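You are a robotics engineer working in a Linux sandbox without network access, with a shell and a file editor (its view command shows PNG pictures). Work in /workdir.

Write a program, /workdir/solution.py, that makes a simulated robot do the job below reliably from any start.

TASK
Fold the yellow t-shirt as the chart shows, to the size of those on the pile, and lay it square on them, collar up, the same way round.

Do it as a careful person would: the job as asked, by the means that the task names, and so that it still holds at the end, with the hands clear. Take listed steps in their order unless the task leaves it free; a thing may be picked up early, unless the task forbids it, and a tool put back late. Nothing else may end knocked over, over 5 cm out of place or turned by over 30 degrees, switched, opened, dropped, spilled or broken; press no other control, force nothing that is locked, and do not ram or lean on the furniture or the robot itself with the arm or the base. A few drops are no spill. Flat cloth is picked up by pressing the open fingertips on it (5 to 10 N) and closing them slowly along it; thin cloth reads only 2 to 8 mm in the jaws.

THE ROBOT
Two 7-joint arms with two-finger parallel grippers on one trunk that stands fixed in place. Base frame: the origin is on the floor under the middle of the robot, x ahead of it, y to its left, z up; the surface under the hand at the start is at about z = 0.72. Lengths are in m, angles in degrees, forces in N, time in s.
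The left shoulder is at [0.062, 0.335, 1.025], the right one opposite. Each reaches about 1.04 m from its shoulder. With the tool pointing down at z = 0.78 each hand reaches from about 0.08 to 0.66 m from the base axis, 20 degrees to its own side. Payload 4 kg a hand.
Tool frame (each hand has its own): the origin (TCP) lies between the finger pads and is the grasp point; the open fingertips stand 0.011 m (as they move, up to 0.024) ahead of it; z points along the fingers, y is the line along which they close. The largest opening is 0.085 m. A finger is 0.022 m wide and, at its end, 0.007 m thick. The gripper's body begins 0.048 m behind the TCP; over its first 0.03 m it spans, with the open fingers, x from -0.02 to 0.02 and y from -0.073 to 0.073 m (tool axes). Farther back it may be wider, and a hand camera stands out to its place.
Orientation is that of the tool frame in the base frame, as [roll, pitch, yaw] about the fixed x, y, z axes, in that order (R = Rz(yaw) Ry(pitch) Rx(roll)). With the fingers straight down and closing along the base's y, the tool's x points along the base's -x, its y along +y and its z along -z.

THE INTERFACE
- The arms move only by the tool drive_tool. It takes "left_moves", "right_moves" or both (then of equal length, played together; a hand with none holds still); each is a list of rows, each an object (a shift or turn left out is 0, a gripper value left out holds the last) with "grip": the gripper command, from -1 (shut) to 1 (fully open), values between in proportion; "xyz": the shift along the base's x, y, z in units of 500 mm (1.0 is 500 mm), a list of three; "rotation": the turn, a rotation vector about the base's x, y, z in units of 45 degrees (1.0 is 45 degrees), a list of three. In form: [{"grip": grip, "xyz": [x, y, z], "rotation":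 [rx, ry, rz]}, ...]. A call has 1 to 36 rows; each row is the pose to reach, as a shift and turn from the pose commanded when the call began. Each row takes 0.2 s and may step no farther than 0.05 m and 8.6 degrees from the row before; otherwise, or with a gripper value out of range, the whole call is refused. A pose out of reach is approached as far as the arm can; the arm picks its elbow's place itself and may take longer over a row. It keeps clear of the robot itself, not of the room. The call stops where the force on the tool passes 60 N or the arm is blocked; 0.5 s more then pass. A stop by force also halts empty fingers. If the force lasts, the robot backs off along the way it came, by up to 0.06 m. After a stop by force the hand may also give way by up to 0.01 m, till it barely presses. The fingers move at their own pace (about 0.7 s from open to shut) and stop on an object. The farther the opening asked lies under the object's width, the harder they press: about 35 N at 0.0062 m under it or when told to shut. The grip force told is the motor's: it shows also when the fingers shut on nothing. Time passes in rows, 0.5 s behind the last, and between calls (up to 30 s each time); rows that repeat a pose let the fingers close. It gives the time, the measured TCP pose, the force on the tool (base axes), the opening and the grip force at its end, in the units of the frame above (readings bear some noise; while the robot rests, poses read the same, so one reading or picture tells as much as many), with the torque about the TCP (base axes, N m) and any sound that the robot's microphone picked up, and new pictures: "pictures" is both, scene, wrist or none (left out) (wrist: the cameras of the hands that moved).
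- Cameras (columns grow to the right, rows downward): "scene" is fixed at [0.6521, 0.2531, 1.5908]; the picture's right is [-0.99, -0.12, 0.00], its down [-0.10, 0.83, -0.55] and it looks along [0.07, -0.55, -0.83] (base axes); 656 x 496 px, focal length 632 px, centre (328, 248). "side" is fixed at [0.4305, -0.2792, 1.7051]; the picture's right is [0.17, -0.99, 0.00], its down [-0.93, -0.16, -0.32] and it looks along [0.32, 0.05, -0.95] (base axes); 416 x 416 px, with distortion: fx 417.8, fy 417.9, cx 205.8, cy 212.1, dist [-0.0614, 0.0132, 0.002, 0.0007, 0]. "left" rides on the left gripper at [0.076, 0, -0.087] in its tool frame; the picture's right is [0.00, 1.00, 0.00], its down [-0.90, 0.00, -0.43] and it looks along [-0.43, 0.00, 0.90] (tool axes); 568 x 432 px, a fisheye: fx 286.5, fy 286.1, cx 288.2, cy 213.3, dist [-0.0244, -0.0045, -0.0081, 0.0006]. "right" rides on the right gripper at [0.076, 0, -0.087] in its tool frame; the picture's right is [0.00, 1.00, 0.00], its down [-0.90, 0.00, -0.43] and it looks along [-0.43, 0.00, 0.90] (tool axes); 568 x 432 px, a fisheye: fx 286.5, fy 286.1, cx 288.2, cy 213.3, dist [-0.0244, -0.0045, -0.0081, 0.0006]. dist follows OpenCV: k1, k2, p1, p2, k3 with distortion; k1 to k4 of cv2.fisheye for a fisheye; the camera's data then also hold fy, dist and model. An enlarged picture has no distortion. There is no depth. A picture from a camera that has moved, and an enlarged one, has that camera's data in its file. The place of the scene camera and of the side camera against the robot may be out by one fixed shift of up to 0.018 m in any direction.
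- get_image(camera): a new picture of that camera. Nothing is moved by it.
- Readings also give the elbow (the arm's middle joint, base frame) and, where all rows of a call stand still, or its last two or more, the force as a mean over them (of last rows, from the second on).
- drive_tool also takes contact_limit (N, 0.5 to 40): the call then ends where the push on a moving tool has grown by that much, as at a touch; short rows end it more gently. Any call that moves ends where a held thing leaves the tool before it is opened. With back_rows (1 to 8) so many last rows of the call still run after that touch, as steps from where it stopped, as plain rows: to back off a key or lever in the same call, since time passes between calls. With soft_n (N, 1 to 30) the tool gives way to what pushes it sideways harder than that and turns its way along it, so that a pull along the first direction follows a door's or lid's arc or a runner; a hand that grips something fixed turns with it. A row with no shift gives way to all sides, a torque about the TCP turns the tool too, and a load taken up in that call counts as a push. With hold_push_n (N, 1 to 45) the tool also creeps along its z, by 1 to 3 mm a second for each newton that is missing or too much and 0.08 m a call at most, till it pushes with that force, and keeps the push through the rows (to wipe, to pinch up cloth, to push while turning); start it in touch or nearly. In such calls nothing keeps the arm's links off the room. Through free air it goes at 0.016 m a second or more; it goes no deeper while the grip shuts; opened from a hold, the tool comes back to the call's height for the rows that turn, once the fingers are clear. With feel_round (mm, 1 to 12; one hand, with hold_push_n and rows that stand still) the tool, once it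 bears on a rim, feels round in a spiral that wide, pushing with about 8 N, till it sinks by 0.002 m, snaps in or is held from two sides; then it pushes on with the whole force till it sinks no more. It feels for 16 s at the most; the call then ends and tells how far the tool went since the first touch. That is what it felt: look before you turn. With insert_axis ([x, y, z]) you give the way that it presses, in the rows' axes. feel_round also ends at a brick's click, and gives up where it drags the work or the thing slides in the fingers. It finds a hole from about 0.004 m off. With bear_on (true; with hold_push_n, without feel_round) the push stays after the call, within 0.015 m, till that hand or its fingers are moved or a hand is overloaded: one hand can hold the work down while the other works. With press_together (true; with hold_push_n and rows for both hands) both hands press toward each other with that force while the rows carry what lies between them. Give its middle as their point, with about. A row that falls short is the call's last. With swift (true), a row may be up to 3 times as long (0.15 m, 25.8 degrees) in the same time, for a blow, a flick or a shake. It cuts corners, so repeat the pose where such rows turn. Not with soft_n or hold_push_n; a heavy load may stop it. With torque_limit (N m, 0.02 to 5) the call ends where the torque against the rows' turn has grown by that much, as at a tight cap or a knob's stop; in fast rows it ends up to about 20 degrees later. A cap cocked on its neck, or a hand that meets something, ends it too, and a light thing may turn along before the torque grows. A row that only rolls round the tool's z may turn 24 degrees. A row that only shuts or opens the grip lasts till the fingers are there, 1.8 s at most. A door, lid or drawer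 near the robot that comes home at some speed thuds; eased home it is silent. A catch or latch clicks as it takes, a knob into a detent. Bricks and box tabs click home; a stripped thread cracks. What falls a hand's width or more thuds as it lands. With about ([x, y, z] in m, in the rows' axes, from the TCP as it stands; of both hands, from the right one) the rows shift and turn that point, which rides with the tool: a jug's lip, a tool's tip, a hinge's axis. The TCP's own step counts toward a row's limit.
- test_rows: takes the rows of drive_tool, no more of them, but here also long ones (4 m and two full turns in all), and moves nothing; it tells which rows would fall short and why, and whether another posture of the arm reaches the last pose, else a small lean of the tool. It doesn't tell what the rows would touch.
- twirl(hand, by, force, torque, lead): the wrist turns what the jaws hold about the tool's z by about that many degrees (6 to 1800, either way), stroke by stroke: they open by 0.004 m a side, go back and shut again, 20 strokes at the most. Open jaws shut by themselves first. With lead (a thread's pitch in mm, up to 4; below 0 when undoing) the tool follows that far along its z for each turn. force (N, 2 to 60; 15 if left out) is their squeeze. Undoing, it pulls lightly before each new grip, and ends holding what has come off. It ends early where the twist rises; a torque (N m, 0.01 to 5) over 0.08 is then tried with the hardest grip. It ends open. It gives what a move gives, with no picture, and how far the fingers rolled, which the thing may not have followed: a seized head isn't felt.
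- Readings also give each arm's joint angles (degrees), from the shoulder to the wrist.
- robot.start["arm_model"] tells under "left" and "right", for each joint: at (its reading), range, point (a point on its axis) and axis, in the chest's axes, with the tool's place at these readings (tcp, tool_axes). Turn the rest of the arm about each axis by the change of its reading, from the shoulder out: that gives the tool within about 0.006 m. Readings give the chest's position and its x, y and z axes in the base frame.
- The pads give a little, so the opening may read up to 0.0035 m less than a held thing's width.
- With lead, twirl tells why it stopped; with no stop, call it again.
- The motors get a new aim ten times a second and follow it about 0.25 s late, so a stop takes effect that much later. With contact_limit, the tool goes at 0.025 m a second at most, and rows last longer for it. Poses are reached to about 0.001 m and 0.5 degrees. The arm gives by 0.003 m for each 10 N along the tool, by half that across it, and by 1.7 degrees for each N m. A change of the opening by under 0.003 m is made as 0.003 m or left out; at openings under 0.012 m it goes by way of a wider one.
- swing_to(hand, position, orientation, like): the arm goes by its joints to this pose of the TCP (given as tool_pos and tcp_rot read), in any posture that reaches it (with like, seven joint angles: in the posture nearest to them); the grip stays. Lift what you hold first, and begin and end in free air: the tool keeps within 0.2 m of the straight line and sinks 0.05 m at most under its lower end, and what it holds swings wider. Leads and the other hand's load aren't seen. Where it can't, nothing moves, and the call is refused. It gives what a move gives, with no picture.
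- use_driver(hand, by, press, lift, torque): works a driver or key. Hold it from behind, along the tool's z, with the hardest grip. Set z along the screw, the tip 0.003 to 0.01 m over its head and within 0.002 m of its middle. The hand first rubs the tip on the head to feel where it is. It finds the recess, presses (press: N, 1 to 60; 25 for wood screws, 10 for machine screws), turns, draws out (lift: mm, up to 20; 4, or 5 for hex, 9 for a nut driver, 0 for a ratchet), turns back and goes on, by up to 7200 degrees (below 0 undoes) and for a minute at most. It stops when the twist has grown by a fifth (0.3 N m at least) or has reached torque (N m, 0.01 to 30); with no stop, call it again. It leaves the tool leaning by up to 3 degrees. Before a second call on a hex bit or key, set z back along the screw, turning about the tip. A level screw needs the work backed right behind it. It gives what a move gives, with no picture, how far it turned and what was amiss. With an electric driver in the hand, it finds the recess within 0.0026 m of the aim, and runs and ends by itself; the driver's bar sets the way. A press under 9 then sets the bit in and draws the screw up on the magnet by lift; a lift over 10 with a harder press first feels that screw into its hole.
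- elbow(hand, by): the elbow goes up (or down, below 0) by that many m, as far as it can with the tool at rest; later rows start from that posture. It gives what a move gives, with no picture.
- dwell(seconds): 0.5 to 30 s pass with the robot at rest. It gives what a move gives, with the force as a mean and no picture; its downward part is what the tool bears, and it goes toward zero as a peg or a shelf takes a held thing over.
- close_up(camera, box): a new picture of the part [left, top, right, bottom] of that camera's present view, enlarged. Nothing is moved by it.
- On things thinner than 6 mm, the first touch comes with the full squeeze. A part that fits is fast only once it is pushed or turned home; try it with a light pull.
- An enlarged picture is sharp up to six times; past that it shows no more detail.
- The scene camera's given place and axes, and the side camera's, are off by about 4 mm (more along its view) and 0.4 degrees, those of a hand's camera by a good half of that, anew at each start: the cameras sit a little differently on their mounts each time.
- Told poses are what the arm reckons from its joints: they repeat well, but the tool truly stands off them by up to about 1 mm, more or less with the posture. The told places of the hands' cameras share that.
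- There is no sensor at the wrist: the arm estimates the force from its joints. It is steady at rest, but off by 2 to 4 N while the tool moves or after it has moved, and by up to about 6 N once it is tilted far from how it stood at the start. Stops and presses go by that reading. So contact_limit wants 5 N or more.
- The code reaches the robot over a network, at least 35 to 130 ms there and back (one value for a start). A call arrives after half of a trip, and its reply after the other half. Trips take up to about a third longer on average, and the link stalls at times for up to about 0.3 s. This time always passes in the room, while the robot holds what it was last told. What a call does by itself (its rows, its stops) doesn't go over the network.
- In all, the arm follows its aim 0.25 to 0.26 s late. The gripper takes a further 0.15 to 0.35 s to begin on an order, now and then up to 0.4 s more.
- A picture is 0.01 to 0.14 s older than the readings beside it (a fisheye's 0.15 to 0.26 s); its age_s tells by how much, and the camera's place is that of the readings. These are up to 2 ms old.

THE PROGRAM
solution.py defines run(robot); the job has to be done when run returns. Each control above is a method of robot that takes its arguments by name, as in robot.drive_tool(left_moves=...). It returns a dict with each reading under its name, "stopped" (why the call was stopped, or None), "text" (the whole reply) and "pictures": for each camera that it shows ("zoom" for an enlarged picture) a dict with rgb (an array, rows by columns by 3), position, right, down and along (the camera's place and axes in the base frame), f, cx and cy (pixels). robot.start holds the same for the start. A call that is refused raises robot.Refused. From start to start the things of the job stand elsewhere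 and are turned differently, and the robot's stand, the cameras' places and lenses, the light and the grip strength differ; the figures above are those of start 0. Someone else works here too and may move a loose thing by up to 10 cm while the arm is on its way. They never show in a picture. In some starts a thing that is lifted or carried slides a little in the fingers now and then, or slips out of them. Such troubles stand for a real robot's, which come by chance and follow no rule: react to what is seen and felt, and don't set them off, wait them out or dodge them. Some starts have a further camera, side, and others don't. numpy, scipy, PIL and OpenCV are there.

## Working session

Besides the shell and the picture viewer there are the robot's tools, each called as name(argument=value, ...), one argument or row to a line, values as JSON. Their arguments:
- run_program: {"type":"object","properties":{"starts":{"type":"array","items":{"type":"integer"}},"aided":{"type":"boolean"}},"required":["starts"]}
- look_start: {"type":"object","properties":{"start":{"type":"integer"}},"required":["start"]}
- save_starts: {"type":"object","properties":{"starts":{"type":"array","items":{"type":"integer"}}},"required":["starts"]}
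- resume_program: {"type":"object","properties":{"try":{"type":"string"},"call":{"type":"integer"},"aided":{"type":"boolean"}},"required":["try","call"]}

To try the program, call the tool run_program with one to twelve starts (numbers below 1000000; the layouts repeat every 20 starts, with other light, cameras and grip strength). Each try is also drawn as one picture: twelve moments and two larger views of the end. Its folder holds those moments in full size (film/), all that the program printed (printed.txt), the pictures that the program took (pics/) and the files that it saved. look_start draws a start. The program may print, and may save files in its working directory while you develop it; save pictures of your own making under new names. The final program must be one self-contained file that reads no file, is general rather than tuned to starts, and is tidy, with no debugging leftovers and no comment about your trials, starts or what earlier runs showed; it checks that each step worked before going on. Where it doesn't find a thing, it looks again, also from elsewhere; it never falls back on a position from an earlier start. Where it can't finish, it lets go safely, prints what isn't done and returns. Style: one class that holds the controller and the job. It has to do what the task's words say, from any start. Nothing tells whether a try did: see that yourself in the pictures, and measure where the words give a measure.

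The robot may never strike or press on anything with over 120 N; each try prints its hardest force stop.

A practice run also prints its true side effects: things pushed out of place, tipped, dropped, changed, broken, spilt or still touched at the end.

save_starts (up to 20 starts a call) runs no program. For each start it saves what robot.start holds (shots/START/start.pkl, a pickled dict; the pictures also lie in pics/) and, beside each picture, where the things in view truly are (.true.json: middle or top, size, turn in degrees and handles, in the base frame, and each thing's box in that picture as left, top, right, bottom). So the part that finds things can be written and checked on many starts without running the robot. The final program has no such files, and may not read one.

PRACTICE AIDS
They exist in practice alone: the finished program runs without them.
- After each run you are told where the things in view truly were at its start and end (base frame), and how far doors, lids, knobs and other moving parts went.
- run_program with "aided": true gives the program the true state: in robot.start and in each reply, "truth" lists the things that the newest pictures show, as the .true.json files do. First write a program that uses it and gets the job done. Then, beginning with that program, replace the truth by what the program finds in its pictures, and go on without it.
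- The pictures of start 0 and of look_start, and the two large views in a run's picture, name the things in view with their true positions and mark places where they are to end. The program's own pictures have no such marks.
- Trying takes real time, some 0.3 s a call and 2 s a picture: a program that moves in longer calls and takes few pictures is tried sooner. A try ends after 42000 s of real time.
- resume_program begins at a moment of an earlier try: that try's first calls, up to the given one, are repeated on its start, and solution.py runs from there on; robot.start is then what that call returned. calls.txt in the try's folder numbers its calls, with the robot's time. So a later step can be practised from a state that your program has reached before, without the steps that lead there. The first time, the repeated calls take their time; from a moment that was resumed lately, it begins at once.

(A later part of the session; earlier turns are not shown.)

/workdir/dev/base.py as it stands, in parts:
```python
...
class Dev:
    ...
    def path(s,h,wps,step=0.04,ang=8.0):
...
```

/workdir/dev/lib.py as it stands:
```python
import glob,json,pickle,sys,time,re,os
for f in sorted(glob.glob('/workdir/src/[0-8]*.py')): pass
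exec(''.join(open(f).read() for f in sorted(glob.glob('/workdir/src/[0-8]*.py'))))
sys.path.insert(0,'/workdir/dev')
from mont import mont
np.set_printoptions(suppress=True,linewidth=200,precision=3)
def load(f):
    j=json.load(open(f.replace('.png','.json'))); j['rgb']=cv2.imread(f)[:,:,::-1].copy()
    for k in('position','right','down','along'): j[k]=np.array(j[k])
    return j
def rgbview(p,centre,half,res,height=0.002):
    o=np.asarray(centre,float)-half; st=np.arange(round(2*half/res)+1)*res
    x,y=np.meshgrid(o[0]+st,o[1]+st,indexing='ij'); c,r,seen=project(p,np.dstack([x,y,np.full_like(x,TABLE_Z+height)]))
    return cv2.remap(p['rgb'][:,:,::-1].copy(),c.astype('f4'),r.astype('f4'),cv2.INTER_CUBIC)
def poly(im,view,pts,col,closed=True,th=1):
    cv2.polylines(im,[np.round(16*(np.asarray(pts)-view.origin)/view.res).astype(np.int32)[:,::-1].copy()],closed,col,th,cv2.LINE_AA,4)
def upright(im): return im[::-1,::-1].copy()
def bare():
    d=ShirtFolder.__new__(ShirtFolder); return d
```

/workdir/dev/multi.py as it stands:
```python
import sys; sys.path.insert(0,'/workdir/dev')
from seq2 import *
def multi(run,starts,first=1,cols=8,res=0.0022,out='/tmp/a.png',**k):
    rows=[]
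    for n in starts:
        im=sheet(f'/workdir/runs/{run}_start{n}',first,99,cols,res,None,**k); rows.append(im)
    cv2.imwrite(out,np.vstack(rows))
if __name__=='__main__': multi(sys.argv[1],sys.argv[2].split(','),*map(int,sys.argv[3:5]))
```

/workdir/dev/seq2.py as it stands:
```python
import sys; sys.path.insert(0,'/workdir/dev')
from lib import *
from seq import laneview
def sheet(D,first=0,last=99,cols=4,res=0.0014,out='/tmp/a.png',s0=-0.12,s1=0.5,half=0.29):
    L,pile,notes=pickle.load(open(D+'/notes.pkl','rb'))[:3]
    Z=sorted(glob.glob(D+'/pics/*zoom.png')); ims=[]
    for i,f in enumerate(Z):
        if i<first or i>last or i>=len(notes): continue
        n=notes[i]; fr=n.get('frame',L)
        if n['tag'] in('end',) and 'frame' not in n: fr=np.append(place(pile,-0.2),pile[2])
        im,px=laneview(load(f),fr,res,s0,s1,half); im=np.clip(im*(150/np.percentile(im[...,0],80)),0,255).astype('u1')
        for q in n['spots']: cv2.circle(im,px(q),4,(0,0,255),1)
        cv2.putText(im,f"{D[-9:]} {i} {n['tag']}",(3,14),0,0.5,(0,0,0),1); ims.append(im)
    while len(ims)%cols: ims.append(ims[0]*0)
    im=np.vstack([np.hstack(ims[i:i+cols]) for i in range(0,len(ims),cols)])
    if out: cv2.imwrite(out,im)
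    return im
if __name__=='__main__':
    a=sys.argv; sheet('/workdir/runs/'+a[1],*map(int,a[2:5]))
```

```bash
cd /workdir; python3 dev/seq2.py 013_start27 0 12 4; cut -c1-170 runs/013_start27/log.txt | head -90
```

```text
swing 24s t=8 left True (8,4,-16,96,2,54,-1) (.090,.331,1.445) 
swing 20s t=16 right True (2,4,-10,96,1,55,-1) (.089,-.335,1.445) 
survey 3r 3s t=18 L(.606,.090,1.098) F(2,2,1) w85.2 J(17,11,-8,101,6,23,-5) e0.31 R(.646,-.219,1.096) F(-1,-0,2) w85.2 J(3,11,-9,101,4,22,-4) e-0.33
PILE (.642,-.343,2.863) EDGE (.481,-.097,.338) LANE (.530,.040,4.000) (.082,.121,.144,.045,.061) SHIRT (.656,.042)
look_from 6r 10s t=22 L(.507,.031,1.051) F(2,1,1) w85.2 J(48,20,6,84,16,62,-53) e0.23 R(.593,-.416,1.040) F(-0,0,0) w85.2 J(-8,24,2,75,-1,70,1) e-0.36
TRUTH heap open 0.24 top 0.793 own ['(.144,-.026)', '(.124,.037)', '(.111,.077)', '(.175,-.102)'] neck (.153,.097)
GRIPS r f41 s(8,7) l f1 s(10,0)
approach 13r 88s t=26 R(.720,-.058,.753) F(1,0,-0) w39.6 J(17,63,-10,53,7,55,17) e-0.23 L(.642,.150,.753) F(-0,-1,-0) w40.1 J(20,50,1,83,5,37,-24) e0.23
pinch 9r 177s t=29 R(.720,-.057,.725) F(-0,0,4) w5.5 J(17,66,-10,52,7,53,18) e-0.22 L(.642,.151,.725) F(3,-1,5) w3.6 J(19,53,1,83,4,35,-24) e0.23
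hold_up 14r 181s t=33 L(.772,.162,1.209) F(2,-1,1) w3.6 J(7,28,-9,53,4,56,1) e0.31 R(.787,-.046,1.209) F(-0,0,1) w5.5 J(18,34,-6,43,3,57,2) e-0.26
hold_up 3r 85s t=36 L(.768,.192,1.209) F(2,-4,1) w3.6 J(3,26,-11,56,1,55,6) e0.33 R(.788,-.077,1.208) F(-1,3,1) w5.5 J(14,33,-8,46,1,56,6) e-0.28
  !! ['(.765,.257,1.208)', '(.793,-.142,1.208)'] stopped in row 2 (left hand): the force on the tool changed by as much as was asked; the commanded pose now lies on the r
lay_down 30r 215s t=42 L(.528,.170,.780) F(2,-0,-1) w27.6 J(30,35,11,119,-4,6,-3) e0.21 R(.545,-.088,.781) F(-1,-1,0) w28.3 J(30,37,4,120,0,-6,-4) e-0.21
look_from 10r 10s t=46 L(.568,.045,1.140) F(0,0,1) w84.7 J(51,25,26,61,2,78,-34) e0.19 R(.596,-.406,1.040) F(-1,-0,-0) w85.2 J(-4,25,7,75,-3,71,2) e-0.35
TRUTH H open 0.63 top 0.766 own ['(.288,-.172)', '(.356,.083)', '(.162,.136)', '(.056,-.129)'] neck (.071,.111)
GRIPS l f-36 s(8,-6) r f4 s(10,1)
approach 12r 39s t=50 L(.715,.199,.753) F(1,0,2) w40.3 J(12,57,6,66,-12,48,34) e0.26 R(.580,-.099,.752) F(-1,-0,0) w39.6 J(28,47,4,91,3,33,-25) e-0.19
pinch 9r 125s t=53 L(.713,.191,.725) F(3,-1,4) w3.6 J(12,59,5,68,-12,44,34) e0.26 R(.579,-.093,.724) F(1,-0,1) w4.1 J(28,50,3,92,3,29,-25) e-0.18
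hold_up 15r 99s t=56 L(.770,.207,1.209) F(0,1,1) w3.6 J(13,25,11,57,-16,56,15) e0.29 R(.790,-.091,1.210) F(-1,1,1) w4.1 J(12,33,-10,46,2,56,6) e-0.29
hold_up 3r 60s t=58 L(.767,.232,1.209) F(1,-2,0) w3.6 J(9,24,10,58,-18,56,19) e0.31 R(.791,-.118,1.210) F(-1,2,2) w4.1 J(8,32,-11,48,-0,56,9) e-0.30
  !! ['(.763,.297,1.208)', '(.796,-.182,1.208)'] stopped in row 2 (left hand): the force on the tool changed by as much as was asked; the commanded pose now lies on the r
HALF 0.167
lay_down 31r 204s t=65 L(.493,.207,.779) F(0,1,-1) w28.3 J(10,32,-2,120,-20,15,23) e0.30 R(.517,-.129,.780) F(-0,1,1) w28.1 J(24,34,1,121,-7,2,7) e-0.24
look_from 10r 20s t=69 L(.567,.043,1.140) F(-1,0,1) w85.2 J(50,25,22,61,4,77,-35) e0.20 R(.595,-.405,1.039) F(1,-1,0) w85.2 J(2,25,16,76,-8,71,6) e-0.33
TRUTH N open 0.57 top 0.761 own ['(.272,-.097)', '(.234,.191)', '(.120,.184)', '(.005,-.164)'] neck (.100,.013)
GRIPS r f56 s(13,20) l f-34 s(8,-6)
approach 14r 11s t=73 R(.802,-.044,.755) F(-1,1,1) w40.3 J(12,70,-8,41,-10,51,47) e-0.25 L(.742,.254,.752) F(1,-1,2) w40.3 J(6,60,4,61,-10,51,36) e0.30
pinch 10r 55s t=76 R(.789,-.033,.727) F(-1,-1,4) w1.9 J(13,71,-8,45,-10,47,47) e-0.25 L(.734,.239,.724) F(2,2,4) w2.4 J(6,61,3,63,-11,48,36) e0.29
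hold_up 14r 76s t=79 L(.770,.188,1.210) F(2,1,1) w2.4 J(5,27,-8,54,-0,56,76) e0.32 R(.788,-.072,1.209) F(-0,0,2) w1.7 J(14,33,-8,46,3,56,74) e-0.28
hold_up 1r 44s t=82 L(.768,.216,1.208) F(1,-2,1) w2.4 J(1,26,-9,56,-2,56,79) e0.33 R(.789,-.101,1.207) F(-2,2,1) w1.7 J(10,32,-10,48,0,55,78) e-0.30
  !! ['(.768,.227,1.207)', '(.791,-.112,1.207)'] stopped in row 1 (left hand): the force on the tool changed by as much as was asked; the commanded pose now lies on the r
HALF 0.151
lay_down 30r 132s t=89 L(.508,.220,.781) F(-0,0,-1) w28.3 J(12,33,-3,120,9,12,104) e0.29 R(.534,-.140,.784) F(-0,-0,2) w27.6 J(14,35,-8,120,22,2,92) e-0.28
look_from 19r 12s t=94 L(.567,.043,1.140) F(-0,2,0) w84.7 J(54,25,29,61,-0,78,-33) e0.19 R(.596,-.406,1.039) F(-1,-0,0) w84.7 J(1,25,16,75,-8,71,6) e-0.33
TRUTH F open 0.89 top 0.756 own ['(-.004,-.141)', '(.012,.139)', '(.316,.194)', '(.293,-.199)'] neck (.419,-.010)
FIT (-.026,.003) 0.14298947796013906 rms 0.0033
EDGES ['(138,156,155,156,157,155,152,179,194,171,96)', '(146,155,154,156,158,155,178,205,203,154,96)']
GRIPS r f4 s(22,2) l f4 s(22,2)
approach 13r 10s t=98 R(.846,-.148,.755) F(1,-0,2) w40.1 J(18,69,11,43,-8,48,-7) e-0.21 L(.545,-.108,.754) F(1,1,0) w40.1 J(64,56,25,78,-4,36,-53) e0.02
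pinch 10r 48s t=101 R(.845,-.131,.726) F(-0,-1,3) w2.4 J(20,71,14,43,-10,45,-8) e-0.20 L(.546,-.092,.726) F(0,-1,2) w2.9 J(63,57,24,82,-4,31,-52) e0.02
carry_over 10r 65s t=104 L(.539,.001,.737) F(1,-2,1) w2.9 J(58,48,22,111,-3,-2,-48) e0.06 R(.831,.110,.738) F(-1,-1,1) w2.4 J(39,74,18,42,-10,28,-28) e-0.08
carry_over 6r 34s t=105 R(.829,.156,.783) F(-2,-1,0) w27.6 J(41,73,20,40,-10,28,-31) e-0.07 L(.538,.035,.778) F(4,-0,0) w28.1 J(55,41,22,115,-1,-1,-45) e0.10
look_from 16r 20s t=109 L(.567,.043,1.141) F(1,-0,2) w85.2 J(52,25,26,62,1,77,-33) e0.19 R(.594,-.405,1.040) F(-0,0,1) w85.2 J(2,24,16,76,-8,70,6) e-0.33
TRUTH side-1 open 0.67 top 0.756 own ['(-.006,-.018)', '(.008,.135)', '(.316,.193)', '(.283,.067)'] neck (.419,-.010)
FIT (-.029,-.000) 0.8164603386192386 rms 0.0030
EDGES ['(131,155,153,154,155,153,150,179,193,172,102)', '(75,76,76,78,76,74,74,75,76,75,68)']
GRIPS l f5 s(16,1) r f5 s(28,2)
approach 18r 16s t=114 L(.837,.254,.754) F(1,0,2) w39.6 J(12,69,18,40,-16,56,-5) e0.25 R(.528,.194,.755) F(0,-1,1) w39.6 J(69,59,22,72,8,34,-61) e0.01
pinch 10r 61s t=116 L(.839,.240,.726) F(1,2,3) w2.4 J(13,72,18,39,-16,55,-7) e0.25 R(.530,.177,.727) F(0,-1,3) w1.9 J(69,60,22,76,8,29,-62) e0.01
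carry_over 9r 82s t=120 R(.539,.081,.736) F(1,-0,0) w1.9 J(63,53,21,93,9,17,-56) e-0.03 L(.861,.025,.746) F(0,0,1) w2.4 J(29,72,21,42,-18,38,-21) e0.14
carry_over 6r 50s t=122 L(.865,-.020,.789) F(2,-1,1) w28.1 J(32,71,21,39,-18,39,-24) e0.13 R(.543,.047,.774) F(1,0,0) w28.1 J(60,46,21,98,10,18,-53) e-0.07
look_from 13r 24s t=126 L(.566,.043,1.140) F(2,2,1) w85.2 J(51,24,23,62,3,77,-35) e0.20 R(.595,-.405,1.041) F(-1,-1,1) w85.2 J(-1,25,11,75,-5,71,4) e-0.34
TRUTH side+1 open 0.44 top 0.777 own ['(-.006,-.015)', '(.012,.006)', '(.320,-.057)', '(.287,.042)'] neck (.418,-.009)
EDGES ['(74,74,73,74,74,75,76,72,71,72,66)', '(73,74,76,77,76,74,74,75,78,75,68)']
STRIP (.196,.002) -0.1835396613807614 0.4184500310286964 0.14870586339968253
GRIPS r f94 s(3,26) l f94 s(6,-14)
approach 16r 14s t=131 R(.523,-.013,.758) F(-0,0,1) w45.1 J(4,50,-28,100,-8,21,81) e-0.32 L(.515,.096,.756) F(1,0,1) w45.1 J(33,42,19,106,-48,32,-72) e0.18
pinch 11r 92s t=134 R(.540,-.010,.728) F(-0,2,4) w2.4 J(4,54,-27,97,-6,20,82) e-0.31 L(.534,.096,.726) F(-3,0,5) w1.9 J(30,47,16,103,-50,30,-69) e0.18
fold_hem 7r 64s t=136 L(.368,.085,.743) F(3,0,0) w1.9 J(39,37,15,122,-51,27,-74) e0.17 R(.375,-.022,.745) F(0,-1,0) w2.4 J(6,45,-30,120,-9,11,75) e-0.30
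carry_over 13r 106s t=139 L(.701,.107,.747) F(1,-0,1) w1.9 J(22,67,26,47,-38,73,-92) e0.19 R(.708,.001,.748) F(0,0,2) w2.4 J(10,73,-23,39,-2,66,78) e-0.27
carry_over 6r 47s t=142 R(.752,.004,.791) F(-1,1,1) w28.3 J(10,69,-22,40,-1,59,78) e-0.26 L(.746,.110,.787) F(0,0,-1) w28.1 J(20,66,26,41,-37,73,-93) e0.20
look_from 14r 10s t=146 L(.567,.043,1.140) F(1,0,1) w84.7 J(51,25,24,62,3,77,-34) e0.20 R(.594,-.405,1.040) F(-0,0,2) w84.7 J(-3,24,9,75,-4,71,3) e-0.34
TRUTH hem open 0.25 top 0.77 own ['(.189,-.019)', '(.190,.018)', '(.153,-.056)', '(.122,.047)'] neck (.252,-.010)
PACKET (.131,.004) -0.1835396613807614 0.22394688749805397 0.1506372504680663
GOAL (.633,.007,180.000)
approach 13r 9s t=150 L(.660,.053,.778) F(0,-1,-0) w84.7 J(25,62,2,51,-2,67,46) e0.18 R(.595,-.397,1.040) F(-0,1,1) w84.7 J(-2,24,8,75,-4,71,3) e-0.34
turn_round 2r 60s t=153 L(.660,.052,.734) F(1,-1,2) w85.2 J(25,65,2,52,-2,62,46) e0.17
  !! ['(.660,.053,.724)'] stopped in row 2 (left hand): the force on the tool changed by as much as was asked; the commanded pose now lies on the row's line, as far along
turn_round 23r 190s t=158 L(.634,.006,.728) F(0,-1,8) w85.9 J(42,68,35,55,-36,66,-119) e0.07
turn_round 2r 31s t=160 L(.633,.007,.773) F(1,-1,-1) w84.7 J(43,64,36,54,-35,70,-120) e0.08
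look_from 14r 14s t=163 L(.481,-.002,1.045) F(2,-1,1) w84.7 J(68,22,28,84,7,61,-50) e0.18 R(.586,-.451,1.040) F(2,-0,1) w84.7 J(-7,24,10,75,-5,71,4) e-0.36
TRUTH yaw open 0.24 top 0.765 own ['(.041,-.018)', '(.043,-.051)', '(.087,.020)', '(.101,-.091)'] neck (-.016,-.013)
PACKET (.626,.007,175.500) 0.22545329167550737 0.15091458355272344
look_from 5r 4s t=165 R(.555,-.341,1.059) F(-0,0,1) w84.7 J(3,8,5,99,-0,48,0) e-0.33 L(.551,.110,1.034) F(0,-1,2) w84.7 J(21,24,-5,77,2,69,-2) e0.27
PILE (.641,-.341,2.863) 0.7437964
GRIPS l f-70 s(-1,-30) r f-102 s(-2,37)
approach 18r 30s t=170 L(.737,.062,.756) F(2,-0,2) w54.0 J(1,73,-25,42,-7,63,65) e0.33 R(.731,-.057,.763) F(-1,0,0) w54.7 J(8,72,6,42,-46,72,-91) e-0.28
pinch 11r 105s t=173 L(.718,.053,.731) F(4,0,5) w6.7 J(1,72,-26,49,-7,57,66) e0.33 R(.709,-.052,.732) F(-0,-1,6) w6.5 J(8,71,4,50,-47,65,-86) e-0.28
turn_onto_pile 26r 210s t=179 L(.771,-.283,1.001) F(2,1,1) w6.5 J(32,60,-15,40,0,27,30) e0.14 R(.776,-.386,.999) F(0,1,2) w6.0 J(-16,51,12,43,-46,81,-67) e-0.42
turn_onto_pile 21r 171s t=185 L(.511,-.296,.822) F(1,1,1) w28.3 J(77,54,27,84,3,4,-8) e-0.00 R(.516,-.400,.825) F(-2,1,2) w28.1 J(-42,40,-2,121,-76,47,13) e-0.51
look_from 15r 17s t=189 R(.555,-.340,1.058) F(0,-1,1) w85.2 J(-1,8,-0,100,0,47,0) e-0.34 L(.553,.110,1.039) F(1,-1,1) w85.2 J(33,24,15,76,-7,70,5) e0.24
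TRUTH end open 0.25 top 0.803 own ['(.143,-.351)', '(.145,-.413)', '(.150,-.334)', '(.098,-.441)'] neck (.214,-.376)
```

View /tmp/a.png

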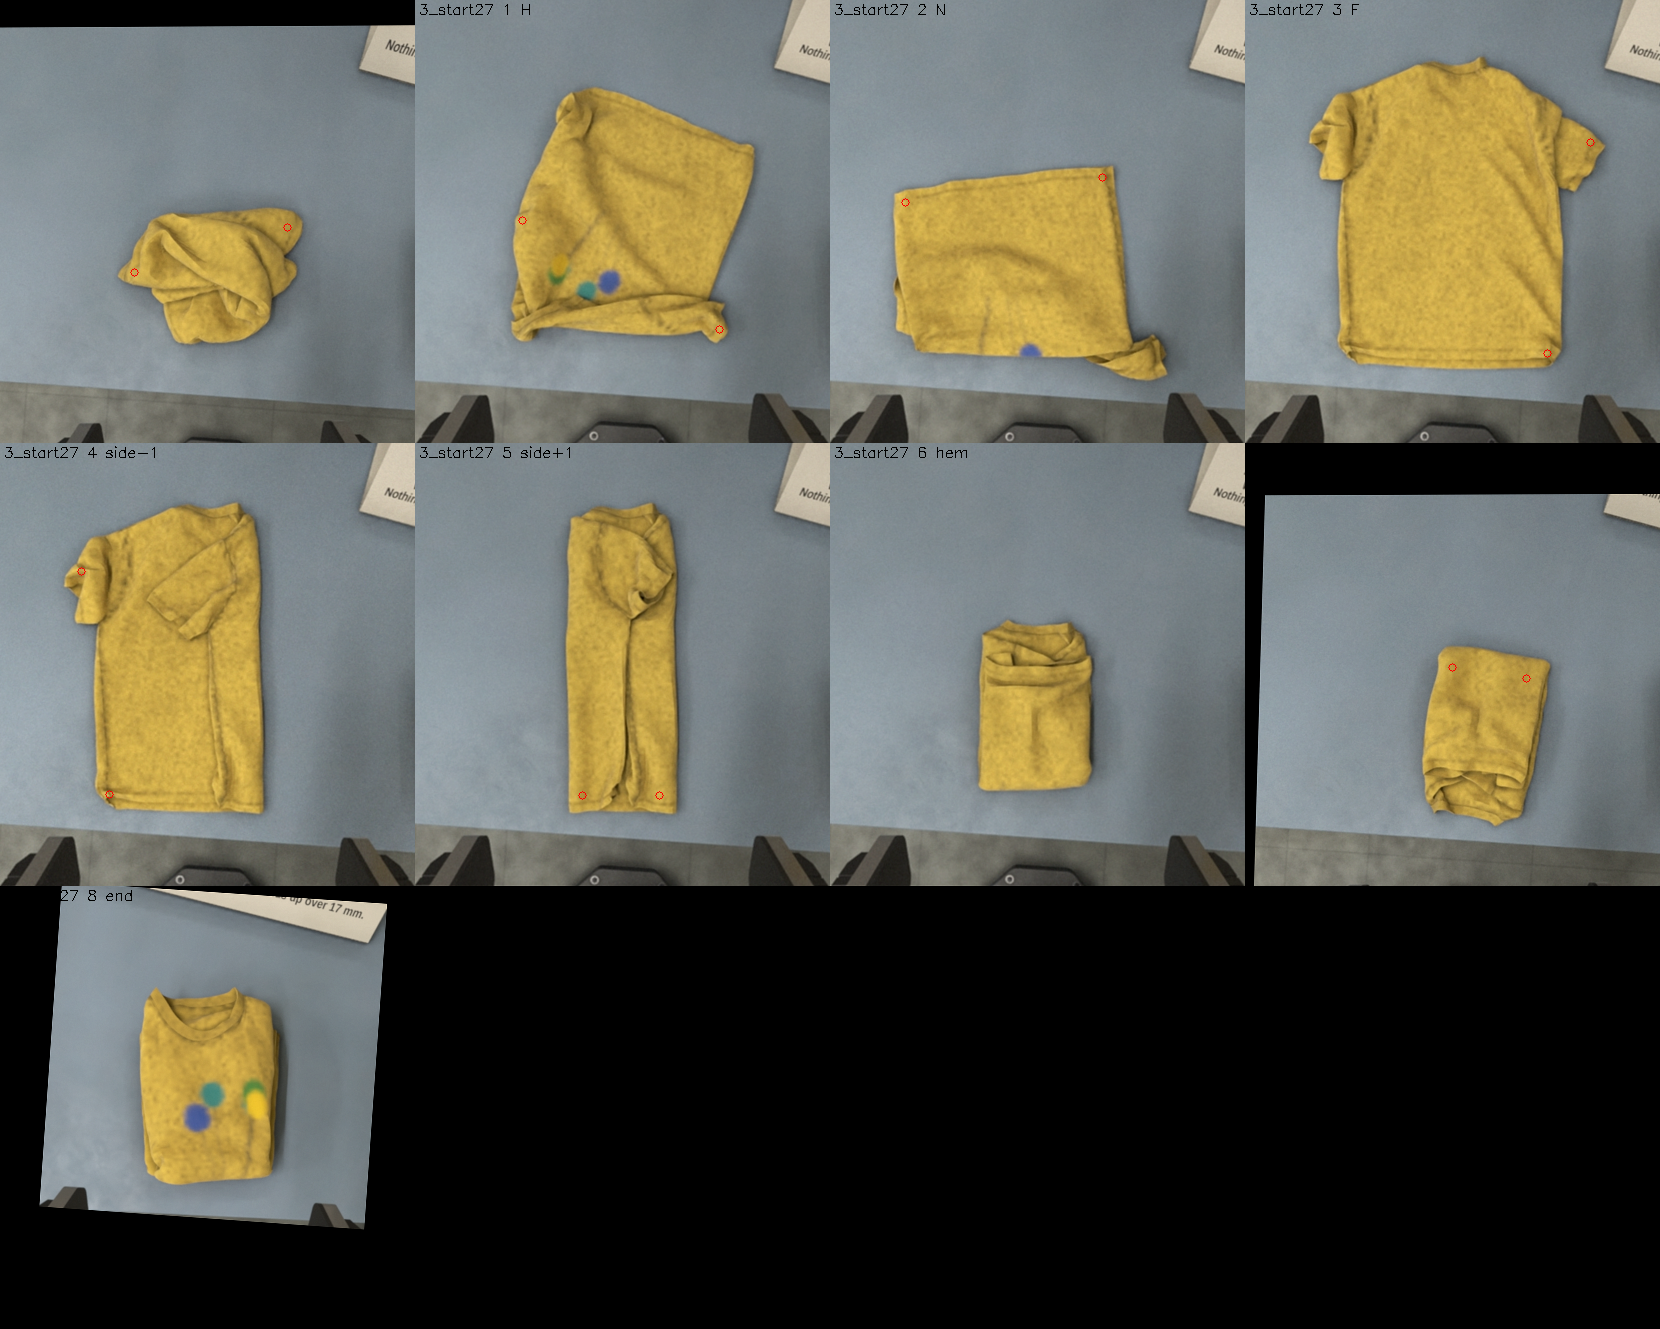

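View /workdir/runs/013_start27/film.png

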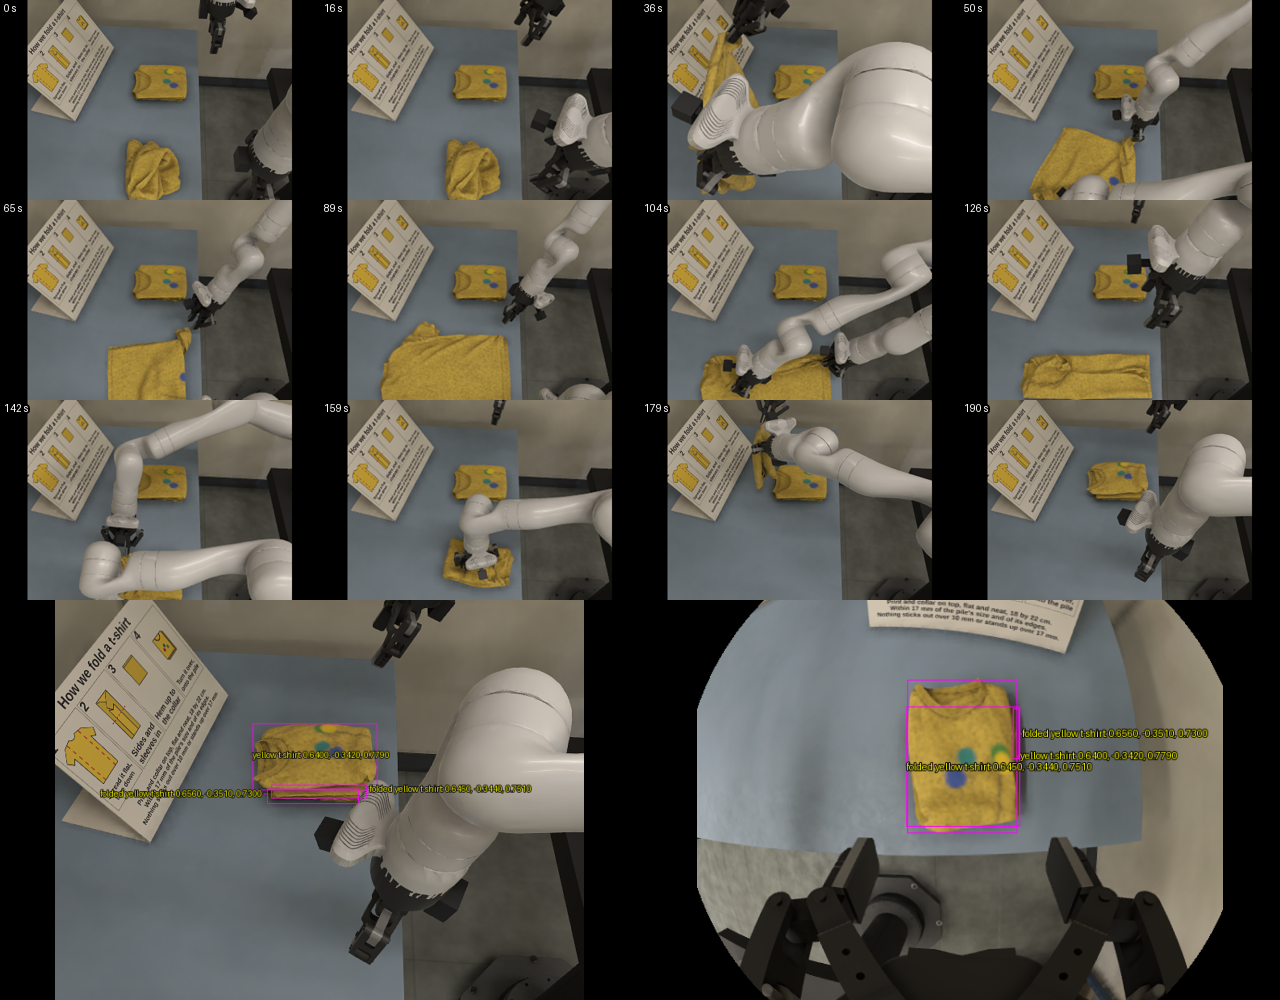

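```bash
cd /workdir; python3 - <<'E'
import sys; sys.path.insert(0,'dev')
from multi import *
rows=[]
for n in (19,20,1,0,7,10,30):
    im=sheet(f'/workdir/runs/013_start{n}',1,10,10,0.0029,None); rows.append(im[:214])
cv2.imwrite('/tmp/a.png',np.vstack(rows))
E
grep -h "SETBACK\|Error\|HALF\|STRIP\|PACKET" runs/013_start*/log.txt | cut -c1-150 | head -70
```

```text
HALF 0.182
HALF 0.153
SETBACK the cloth is not in the fingers
SETBACK the cloth is not in the fingers
STRIP (.163,.070) 22.190052163494286 0.3816451246041468 0.243973902962185
PACKET (.096,.049) 22.690052163494286 0.24776087810592587 0.25123234456652555
PACKET (.631,.012,151.500) 0.23964834470266938 0.2231912737277575
HALF 0.225
HALF 0.137
STRIP (.205,-.003) 0.3394036695574414 0.38425296388598457 0.16325968534045057
PACKET (.123,-.001) -0.1605963304425586 0.22680310699389838 0.16462285105120547
PACKET (.636,-.243,182.000) 0.23181770985286645 0.16765667231344203
SETBACK the cloth is not in the fingers
HALF 0.232
SETBACK the cloth is not in the fingers
HALF 0.209
HALF 0.148
STRIP (.215,.012) 5.1561077214268245 0.4044924035449229 0.17099546265989612
PACKET (.147,.019) 8.156107721426824 0.20510266776609515 0.17297312711796634
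PACKET (.644,.112,166.000) 0.2092665835929863 0.17484765991368315
HALF 0.208
HALF 0.145
STRIP (.205,.012) 4.326984428130649 0.41889208243472226 0.15300498951859975
PACKET (.144,.001) 3.3269844281306487 0.21593975957620964 0.16960359489766832
PACKET (.644,-.000,171.000) 0.22029435708452416 0.17013436444544597
HALF 0.167
HALF 0.151
STRIP (.196,.002) -0.1835396613807614 0.4184500310286964 0.14870586339968253
PACKET (.131,.004) -0.1835396613807614 0.22394688749805397 0.1506372504680663
PACKET (.626,.007,175.500) 0.22545329167550737 0.15091458355272344
HALF 0.190
HALF 0.160
STRIP (.188,.023) 2.571051121247751 0.3739846636168815 0.1713756035559377
PACKET (.105,.031) 3.571051121247751 0.22183292587004053 0.16921422490307417
HALF 0.174
SETBACK the cloth is not in the fingers
HALF 0.149
SETBACK stopped in row 19 (right hand): the held thing left the tool; the commanded pose is now the measured one
HALF 0.162
SETBACK the cloth is not in the fingers
STRIP (.193,-.004) -12.315891598744662 0.3685422682721452 0.13626241081912024
PACKET (.093,.011) -16.315891598744663 0.2851431847714205 0.1481136530681663
PACKET (.644,.000,190.000) 0.291333951435489 0.15229018853638182
```

View /tmp/a.png

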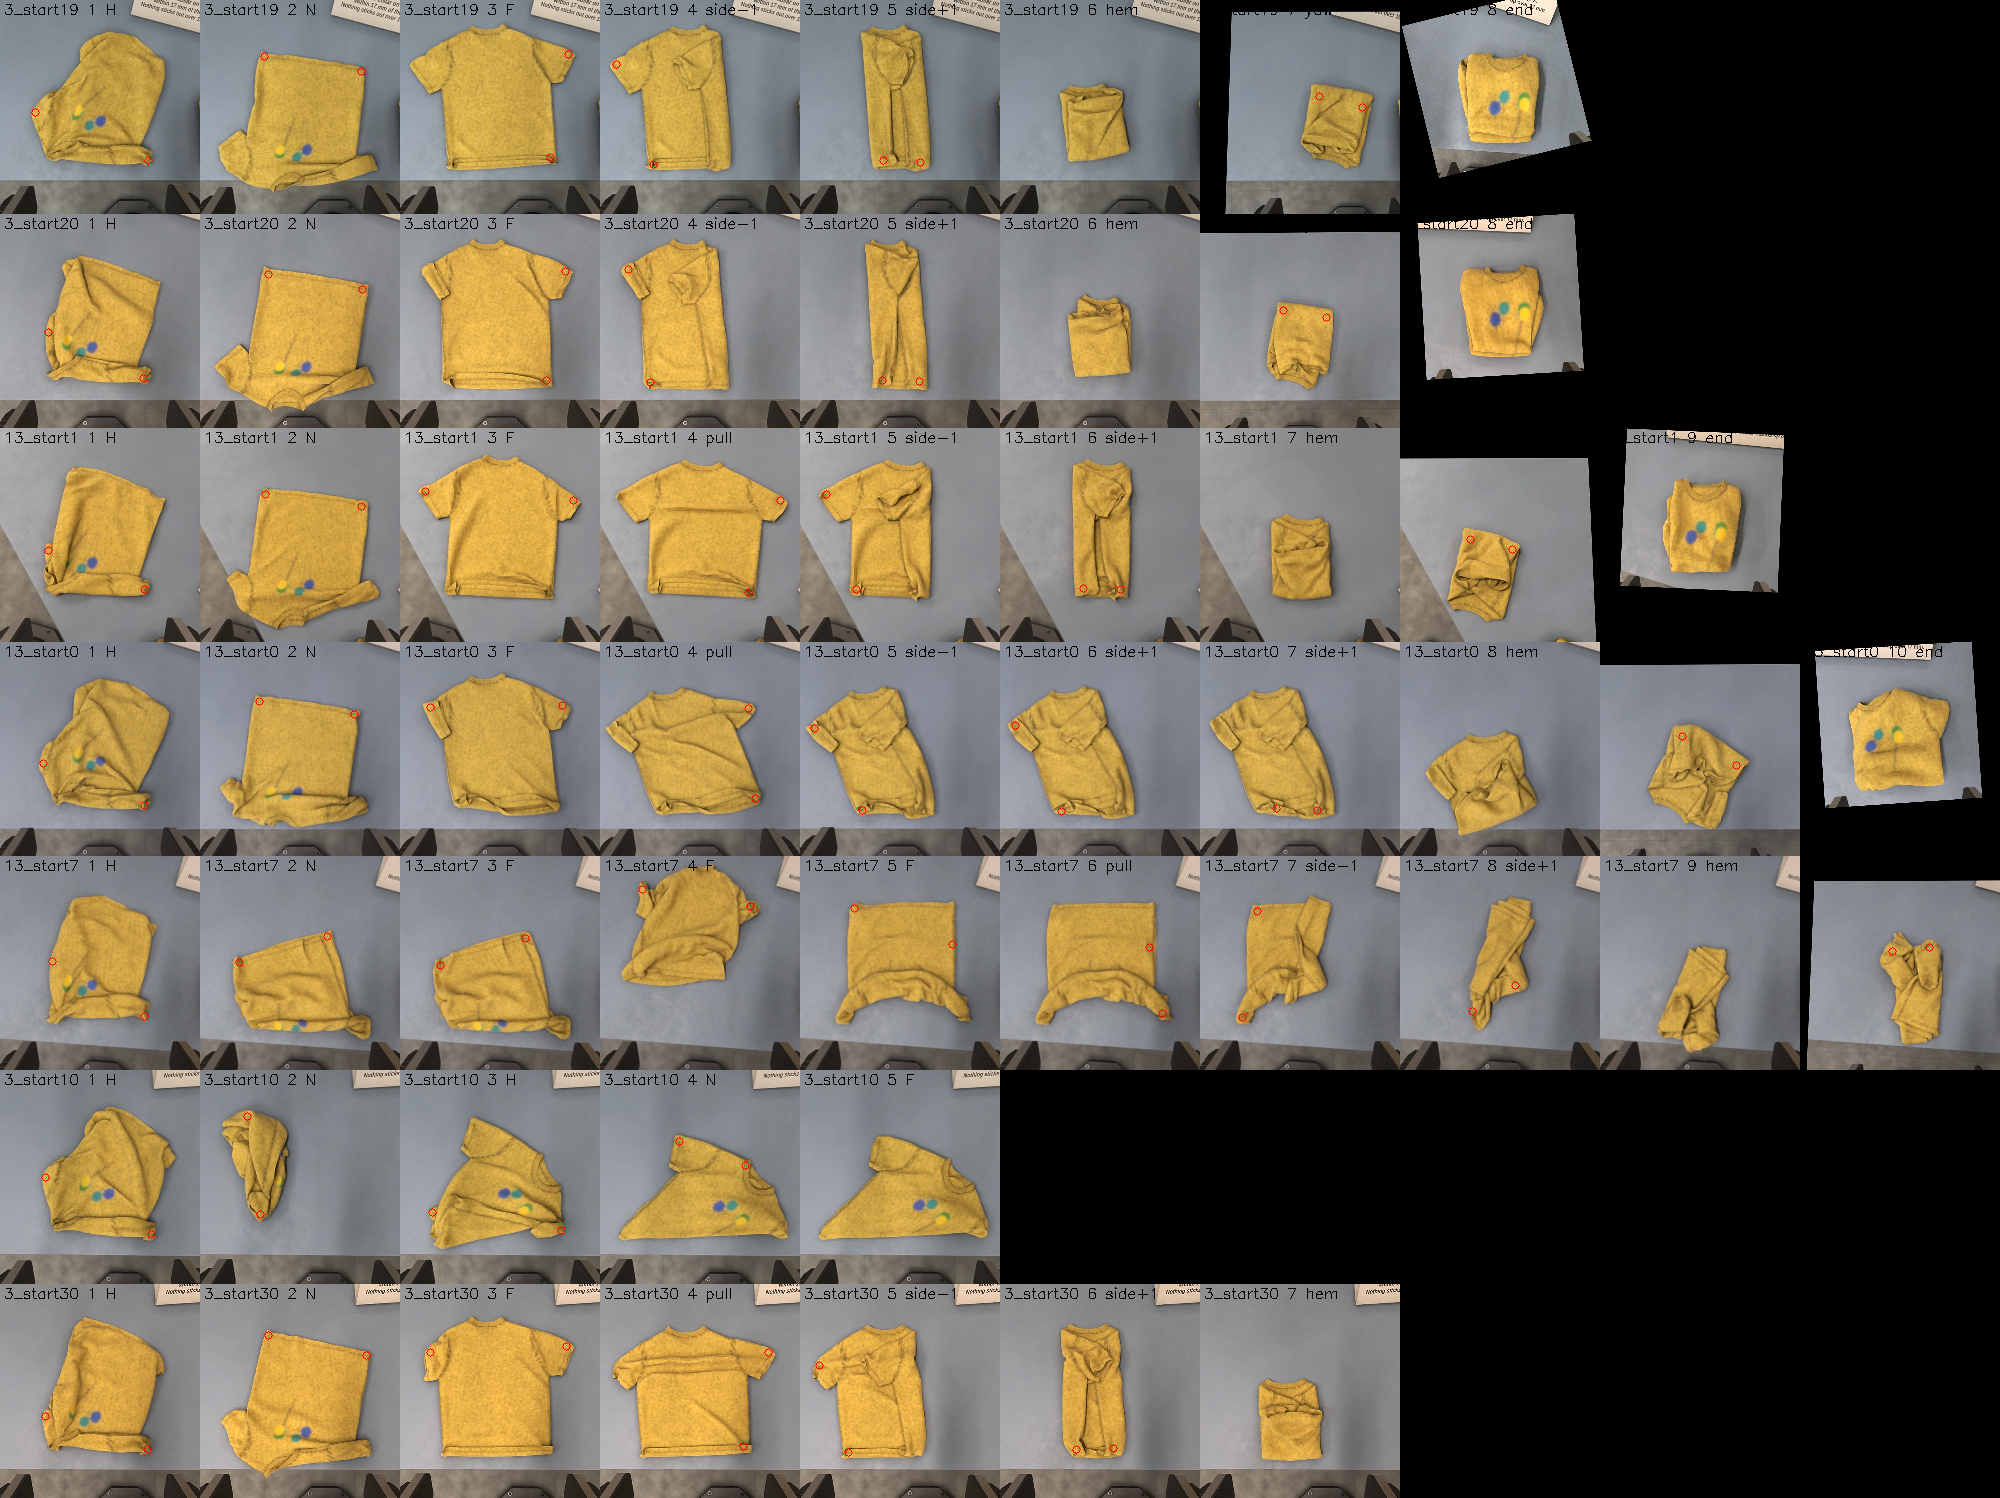

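```bash
cd /workdir; python3 - <<'E'
import sys; sys.path.insert(0,'dev')
from multi import *
rows=[]
for n,f in ((19,3),(20,3),(1,4),(30,4)):
    a=sheet(f'/workdir/runs/013_start{n}',f,f+3,4,0.0009,None,s0=-0.07,s1=0.30,half=0.2); rows.append(a)
cv2.imwrite('/tmp/a.png',np.vstack(rows))
E
for n in 19 20 1 30; do echo == $n; grep -A8 "^STRIP" runs/013_start$n/log.txt | cut -c1-180; done
```

```text
== 19
STRIP (.215,.012) 5.1561077214268245 0.4044924035449229 0.17099546265989612
GRIPS r f95 s(3,26) l f95 s(6,-13)
approach 16r 12s t=132 R(.517,.155,.758) F(-1,0,0) w45.2 J(30,54,-13,82,-20,28,76) e-0.16 L(.521,.263,.757) F(1,-0,-2) w45.2 J(5,40,9,111,-41,30,-57) e0.31
pinch 11r 104s t=135 R(.537,.158,.730) F(-2,1,7) w6.0 J(29,58,-13,79,-19,27,77) e-0.16 L(.540,.265,.726) F(-1,-1,6) w8.0 J(3,44,8,108,-43,29,-55) e0.32
fold_hem 7r 111s t=138 L(.376,.250,.743) F(2,-0,-1) w7.2 J(12,39,15,119,-34,40,-65) e0.28 R(.372,.142,.746) F(-1,1,2) w3.6 J(34,47,-20,109,-22,5,72) e-0.17
carry_over 13r 129s t=142 L(.670,.277,.747) F(2,-0,-0) w7.2 J(5,68,19,46,-29,83,-83) e0.30 R(.694,.171,.751) F(-1,0,1) w3.6 J(26,72,-10,42,-19,48,78) e-0.16
carry_over 6r 45s t=144 R(.738,.174,.794) F(-1,1,1) w27.6 J(25,71,-11,39,-18,46,79) e-0.17 L(.713,.282,.786) F(-0,-1,-2) w28.0 J(4,67,19,39,-29,84,-85) e0.31
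look_from 14r 13s t=148 L(.542,.216,1.139) F(1,1,-0) w84.8 J(24,8,9,83,5,67,-17) e0.31 R(.592,-.236,1.040) F(-2,2,1) w84.8 J(25,25,24,76,-11,71,9) e-0.26
TRUTH hem open 0.25 top 0.762 own ['(.226,.005)', '(.199,.033)', '(.171,-.032)', '(.145,.068)'] neck (.246,.033)
== 20
STRIP (.205,.012) 4.326984428130649 0.41889208243472226 0.15300498951859975
GRIPS l f-86 s(7,-26) r f-86 s(4,14)
approach 14r 33s t=128 L(.521,.051,.759) F(1,0,0) w44.7 J(-2,49,-31,106,-0,15,70) e0.35 R(.517,-.058,.757) F(-0,0,1) w44.7 J(15,44,-13,100,-6,27,-104) e-0.26
pinch 11r 97s t=131 L(.540,.052,.728) F(0,-1,4) w2.7 J(-2,53,-29,103,2,14,70) e0.34 R(.535,-.056,.726) F(-1,-3,4) w3.2 J(15,49,-12,97,-6,25,-103) e-0.25
fold_hem 7r 71s t=133 L(.374,.040,.744) F(2,1,0) w2.7 J(12,42,-25,119,-2,16,58) e0.28 R(.370,-.069,.743) F(2,-0,2) w3.2 J(15,40,-19,121,-9,16,-106) e-0.27
carry_over 14r 121s t=137 L(.700,.065,.748) F(1,0,0) w2.7 J(7,69,-20,45,1,65,71) e0.28 R(.720,-.042,.747) F(1,1,-0) w3.2 J(14,70,-10,41,-5,65,-101) e-0.24
carry_over 6r 46s t=139 R(.764,-.039,.790) F(-0,-0,-1) w27.9 J(10,69,-15,37,-6,64,-98) e-0.27 L(.745,.068,.787) F(1,0,-0) w27.9 J(8,68,-19,40,2,66,71) e0.28
look_from 13r 16s t=143 L(.557,.000,1.140) F(2,-1,2) w85.3 J(46,26,9,57,10,79,-39) e0.20 R(.586,-.450,1.040) F(-1,1,1) w85.3 J(-30,27,-28,74,14,72,-10) e-0.43
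TRUTH hem open 0.26 top 0.765 own ['(.223,-.006)', '(.198,.038)', '(.185,-.078)', '(.152,.048)'] neck (.251,-.003)
== 1
STRIP (.205,-.003) 0.3394036695574414 0.38425296388598457 0.16325968534045057
GRIPS l f-74 s(12,-24) r f-74 s(1,15)
approach 19r 24s t=156 L(.579,-.257,.758) F(1,-2,-1) w44.8 J(34,66,-29,58,29,36,13) e0.12 R(.605,-.363,.756) F(2,0,1) w45.2 J(-14,50,-3,83,-16,50,-50) e-0.41
pinch 11r 76s t=158 L(.595,-.254,.731) F(-1,-2,5) w2.4 J(33,69,-29,56,29,34,15) e0.12 R(.623,-.359,.727) F(-3,-1,6) w2.8 J(-13,55,-2,79,-17,49,-51) e-0.41
fold_hem 7r 60s t=160 L(.436,-.298,.746) F(1,0,-1) w2.4 J(49,58,-17,76,29,22,-6) e0.06 R(.462,-.403,.745) F(3,1,1) w2.8 J(-26,42,-6,109,-17,36,-38) e-0.46
carry_over 11r 87s t=164 L(.689,-.224,.750) F(1,-1,1) w2.4 J(29,74,-32,41,26,43,27) e0.14 R(.724,-.328,.748) F(2,-0,0) w2.8 J(-8,66,-1,49,-16,68,-60) e-0.39
carry_over 6r 57s t=166 L(.732,-.211,.794) F(-1,0,-0) w28.4 J(26,73,-34,37,25,44,32) e0.16 R(.767,-.315,.788) F(1,0,2) w28.0 J(-6,67,-0,37,-16,75,-64) e-0.38
look_from 16r 14s t=171 R(.610,-.301,1.140) F(0,0,0) w85.2 J(-14,18,-20,71,1,70,12) e-0.37 L(.597,.385,1.040) F(1,0,0) w85.2 J(-17,26,-17,75,8,71,-6) e0.39
TRUTH hem open 0.26 top 0.77 own ['(.144,-.012)', '(.133,.027)', '(.157,-.056)', '(.124,.043)'] neck (.237,-.011)
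== 30
STRIP (.188,.023) 2.571051121247751 0.3739846636168815 0.1713756035559377
GRIPS r f93 s(4,26) l f93 s(6,-14)
approach 15r 27s t=150 R(.521,.125,.758) F(-0,0,2) w44.9 J(16,57,-35,86,22,25,42) e-0.24 L(.518,.233,.755) F(-1,-0,0) w44.9 J(15,41,19,111,-50,34,-50) e0.26
pinch 11r 84s t=153 R(.539,.129,.731) F(-2,-0,8) w7.1 J(16,61,-35,83,23,25,44) e-0.24 L(.538,.236,.729) F(-3,1,12) w2.4 J(13,45,17,108,-53,33,-48) e0.27
fold_hem 7r 61s t=155 L(.371,.228,.744) F(-1,-1,-2) w2.4 J(17,40,21,120,-43,43,-55) e0.25 R(.372,.120,.746) F(0,-1,1) w2.7 J(28,47,-26,111,20,4,31) e-0.19
carry_over 10r 83s t=158 L(.612,.239,.748) F(-0,-1,2) w2.4 J(12,60,25,66,-37,74,-73) e0.26 R(.620,.131,.750) F(-1,-1,1) w2.7 J(14,68,-39,63,20,41,53) e-0.25
carry_over 6r 50s t=160 R(.664,.132,.790) F(0,-1,0) w27.5 J(15,69,-40,48,19,53,57) e-0.23 L(.657,.241,.790) F(-0,-0,-2) w28.4 J(9,63,25,50,-36,86,-79) e0.28
look_from 14r 24s t=164 L(.551,.166,1.141) F(-0,-0,-0) w84.8 J(37,12,17,78,4,70,-22) e0.28 R(.598,-.284,1.039) F(-1,-0,1) w85.2 J(-5,26,-16,74,8,71,-6) e-0.35
TRUTH hem open 0.26 top 0.786 own ['(.126,.014)', '(.125,.044)', '(.112,-.003)', '(.126,.086)'] neck (.214,.045)
```

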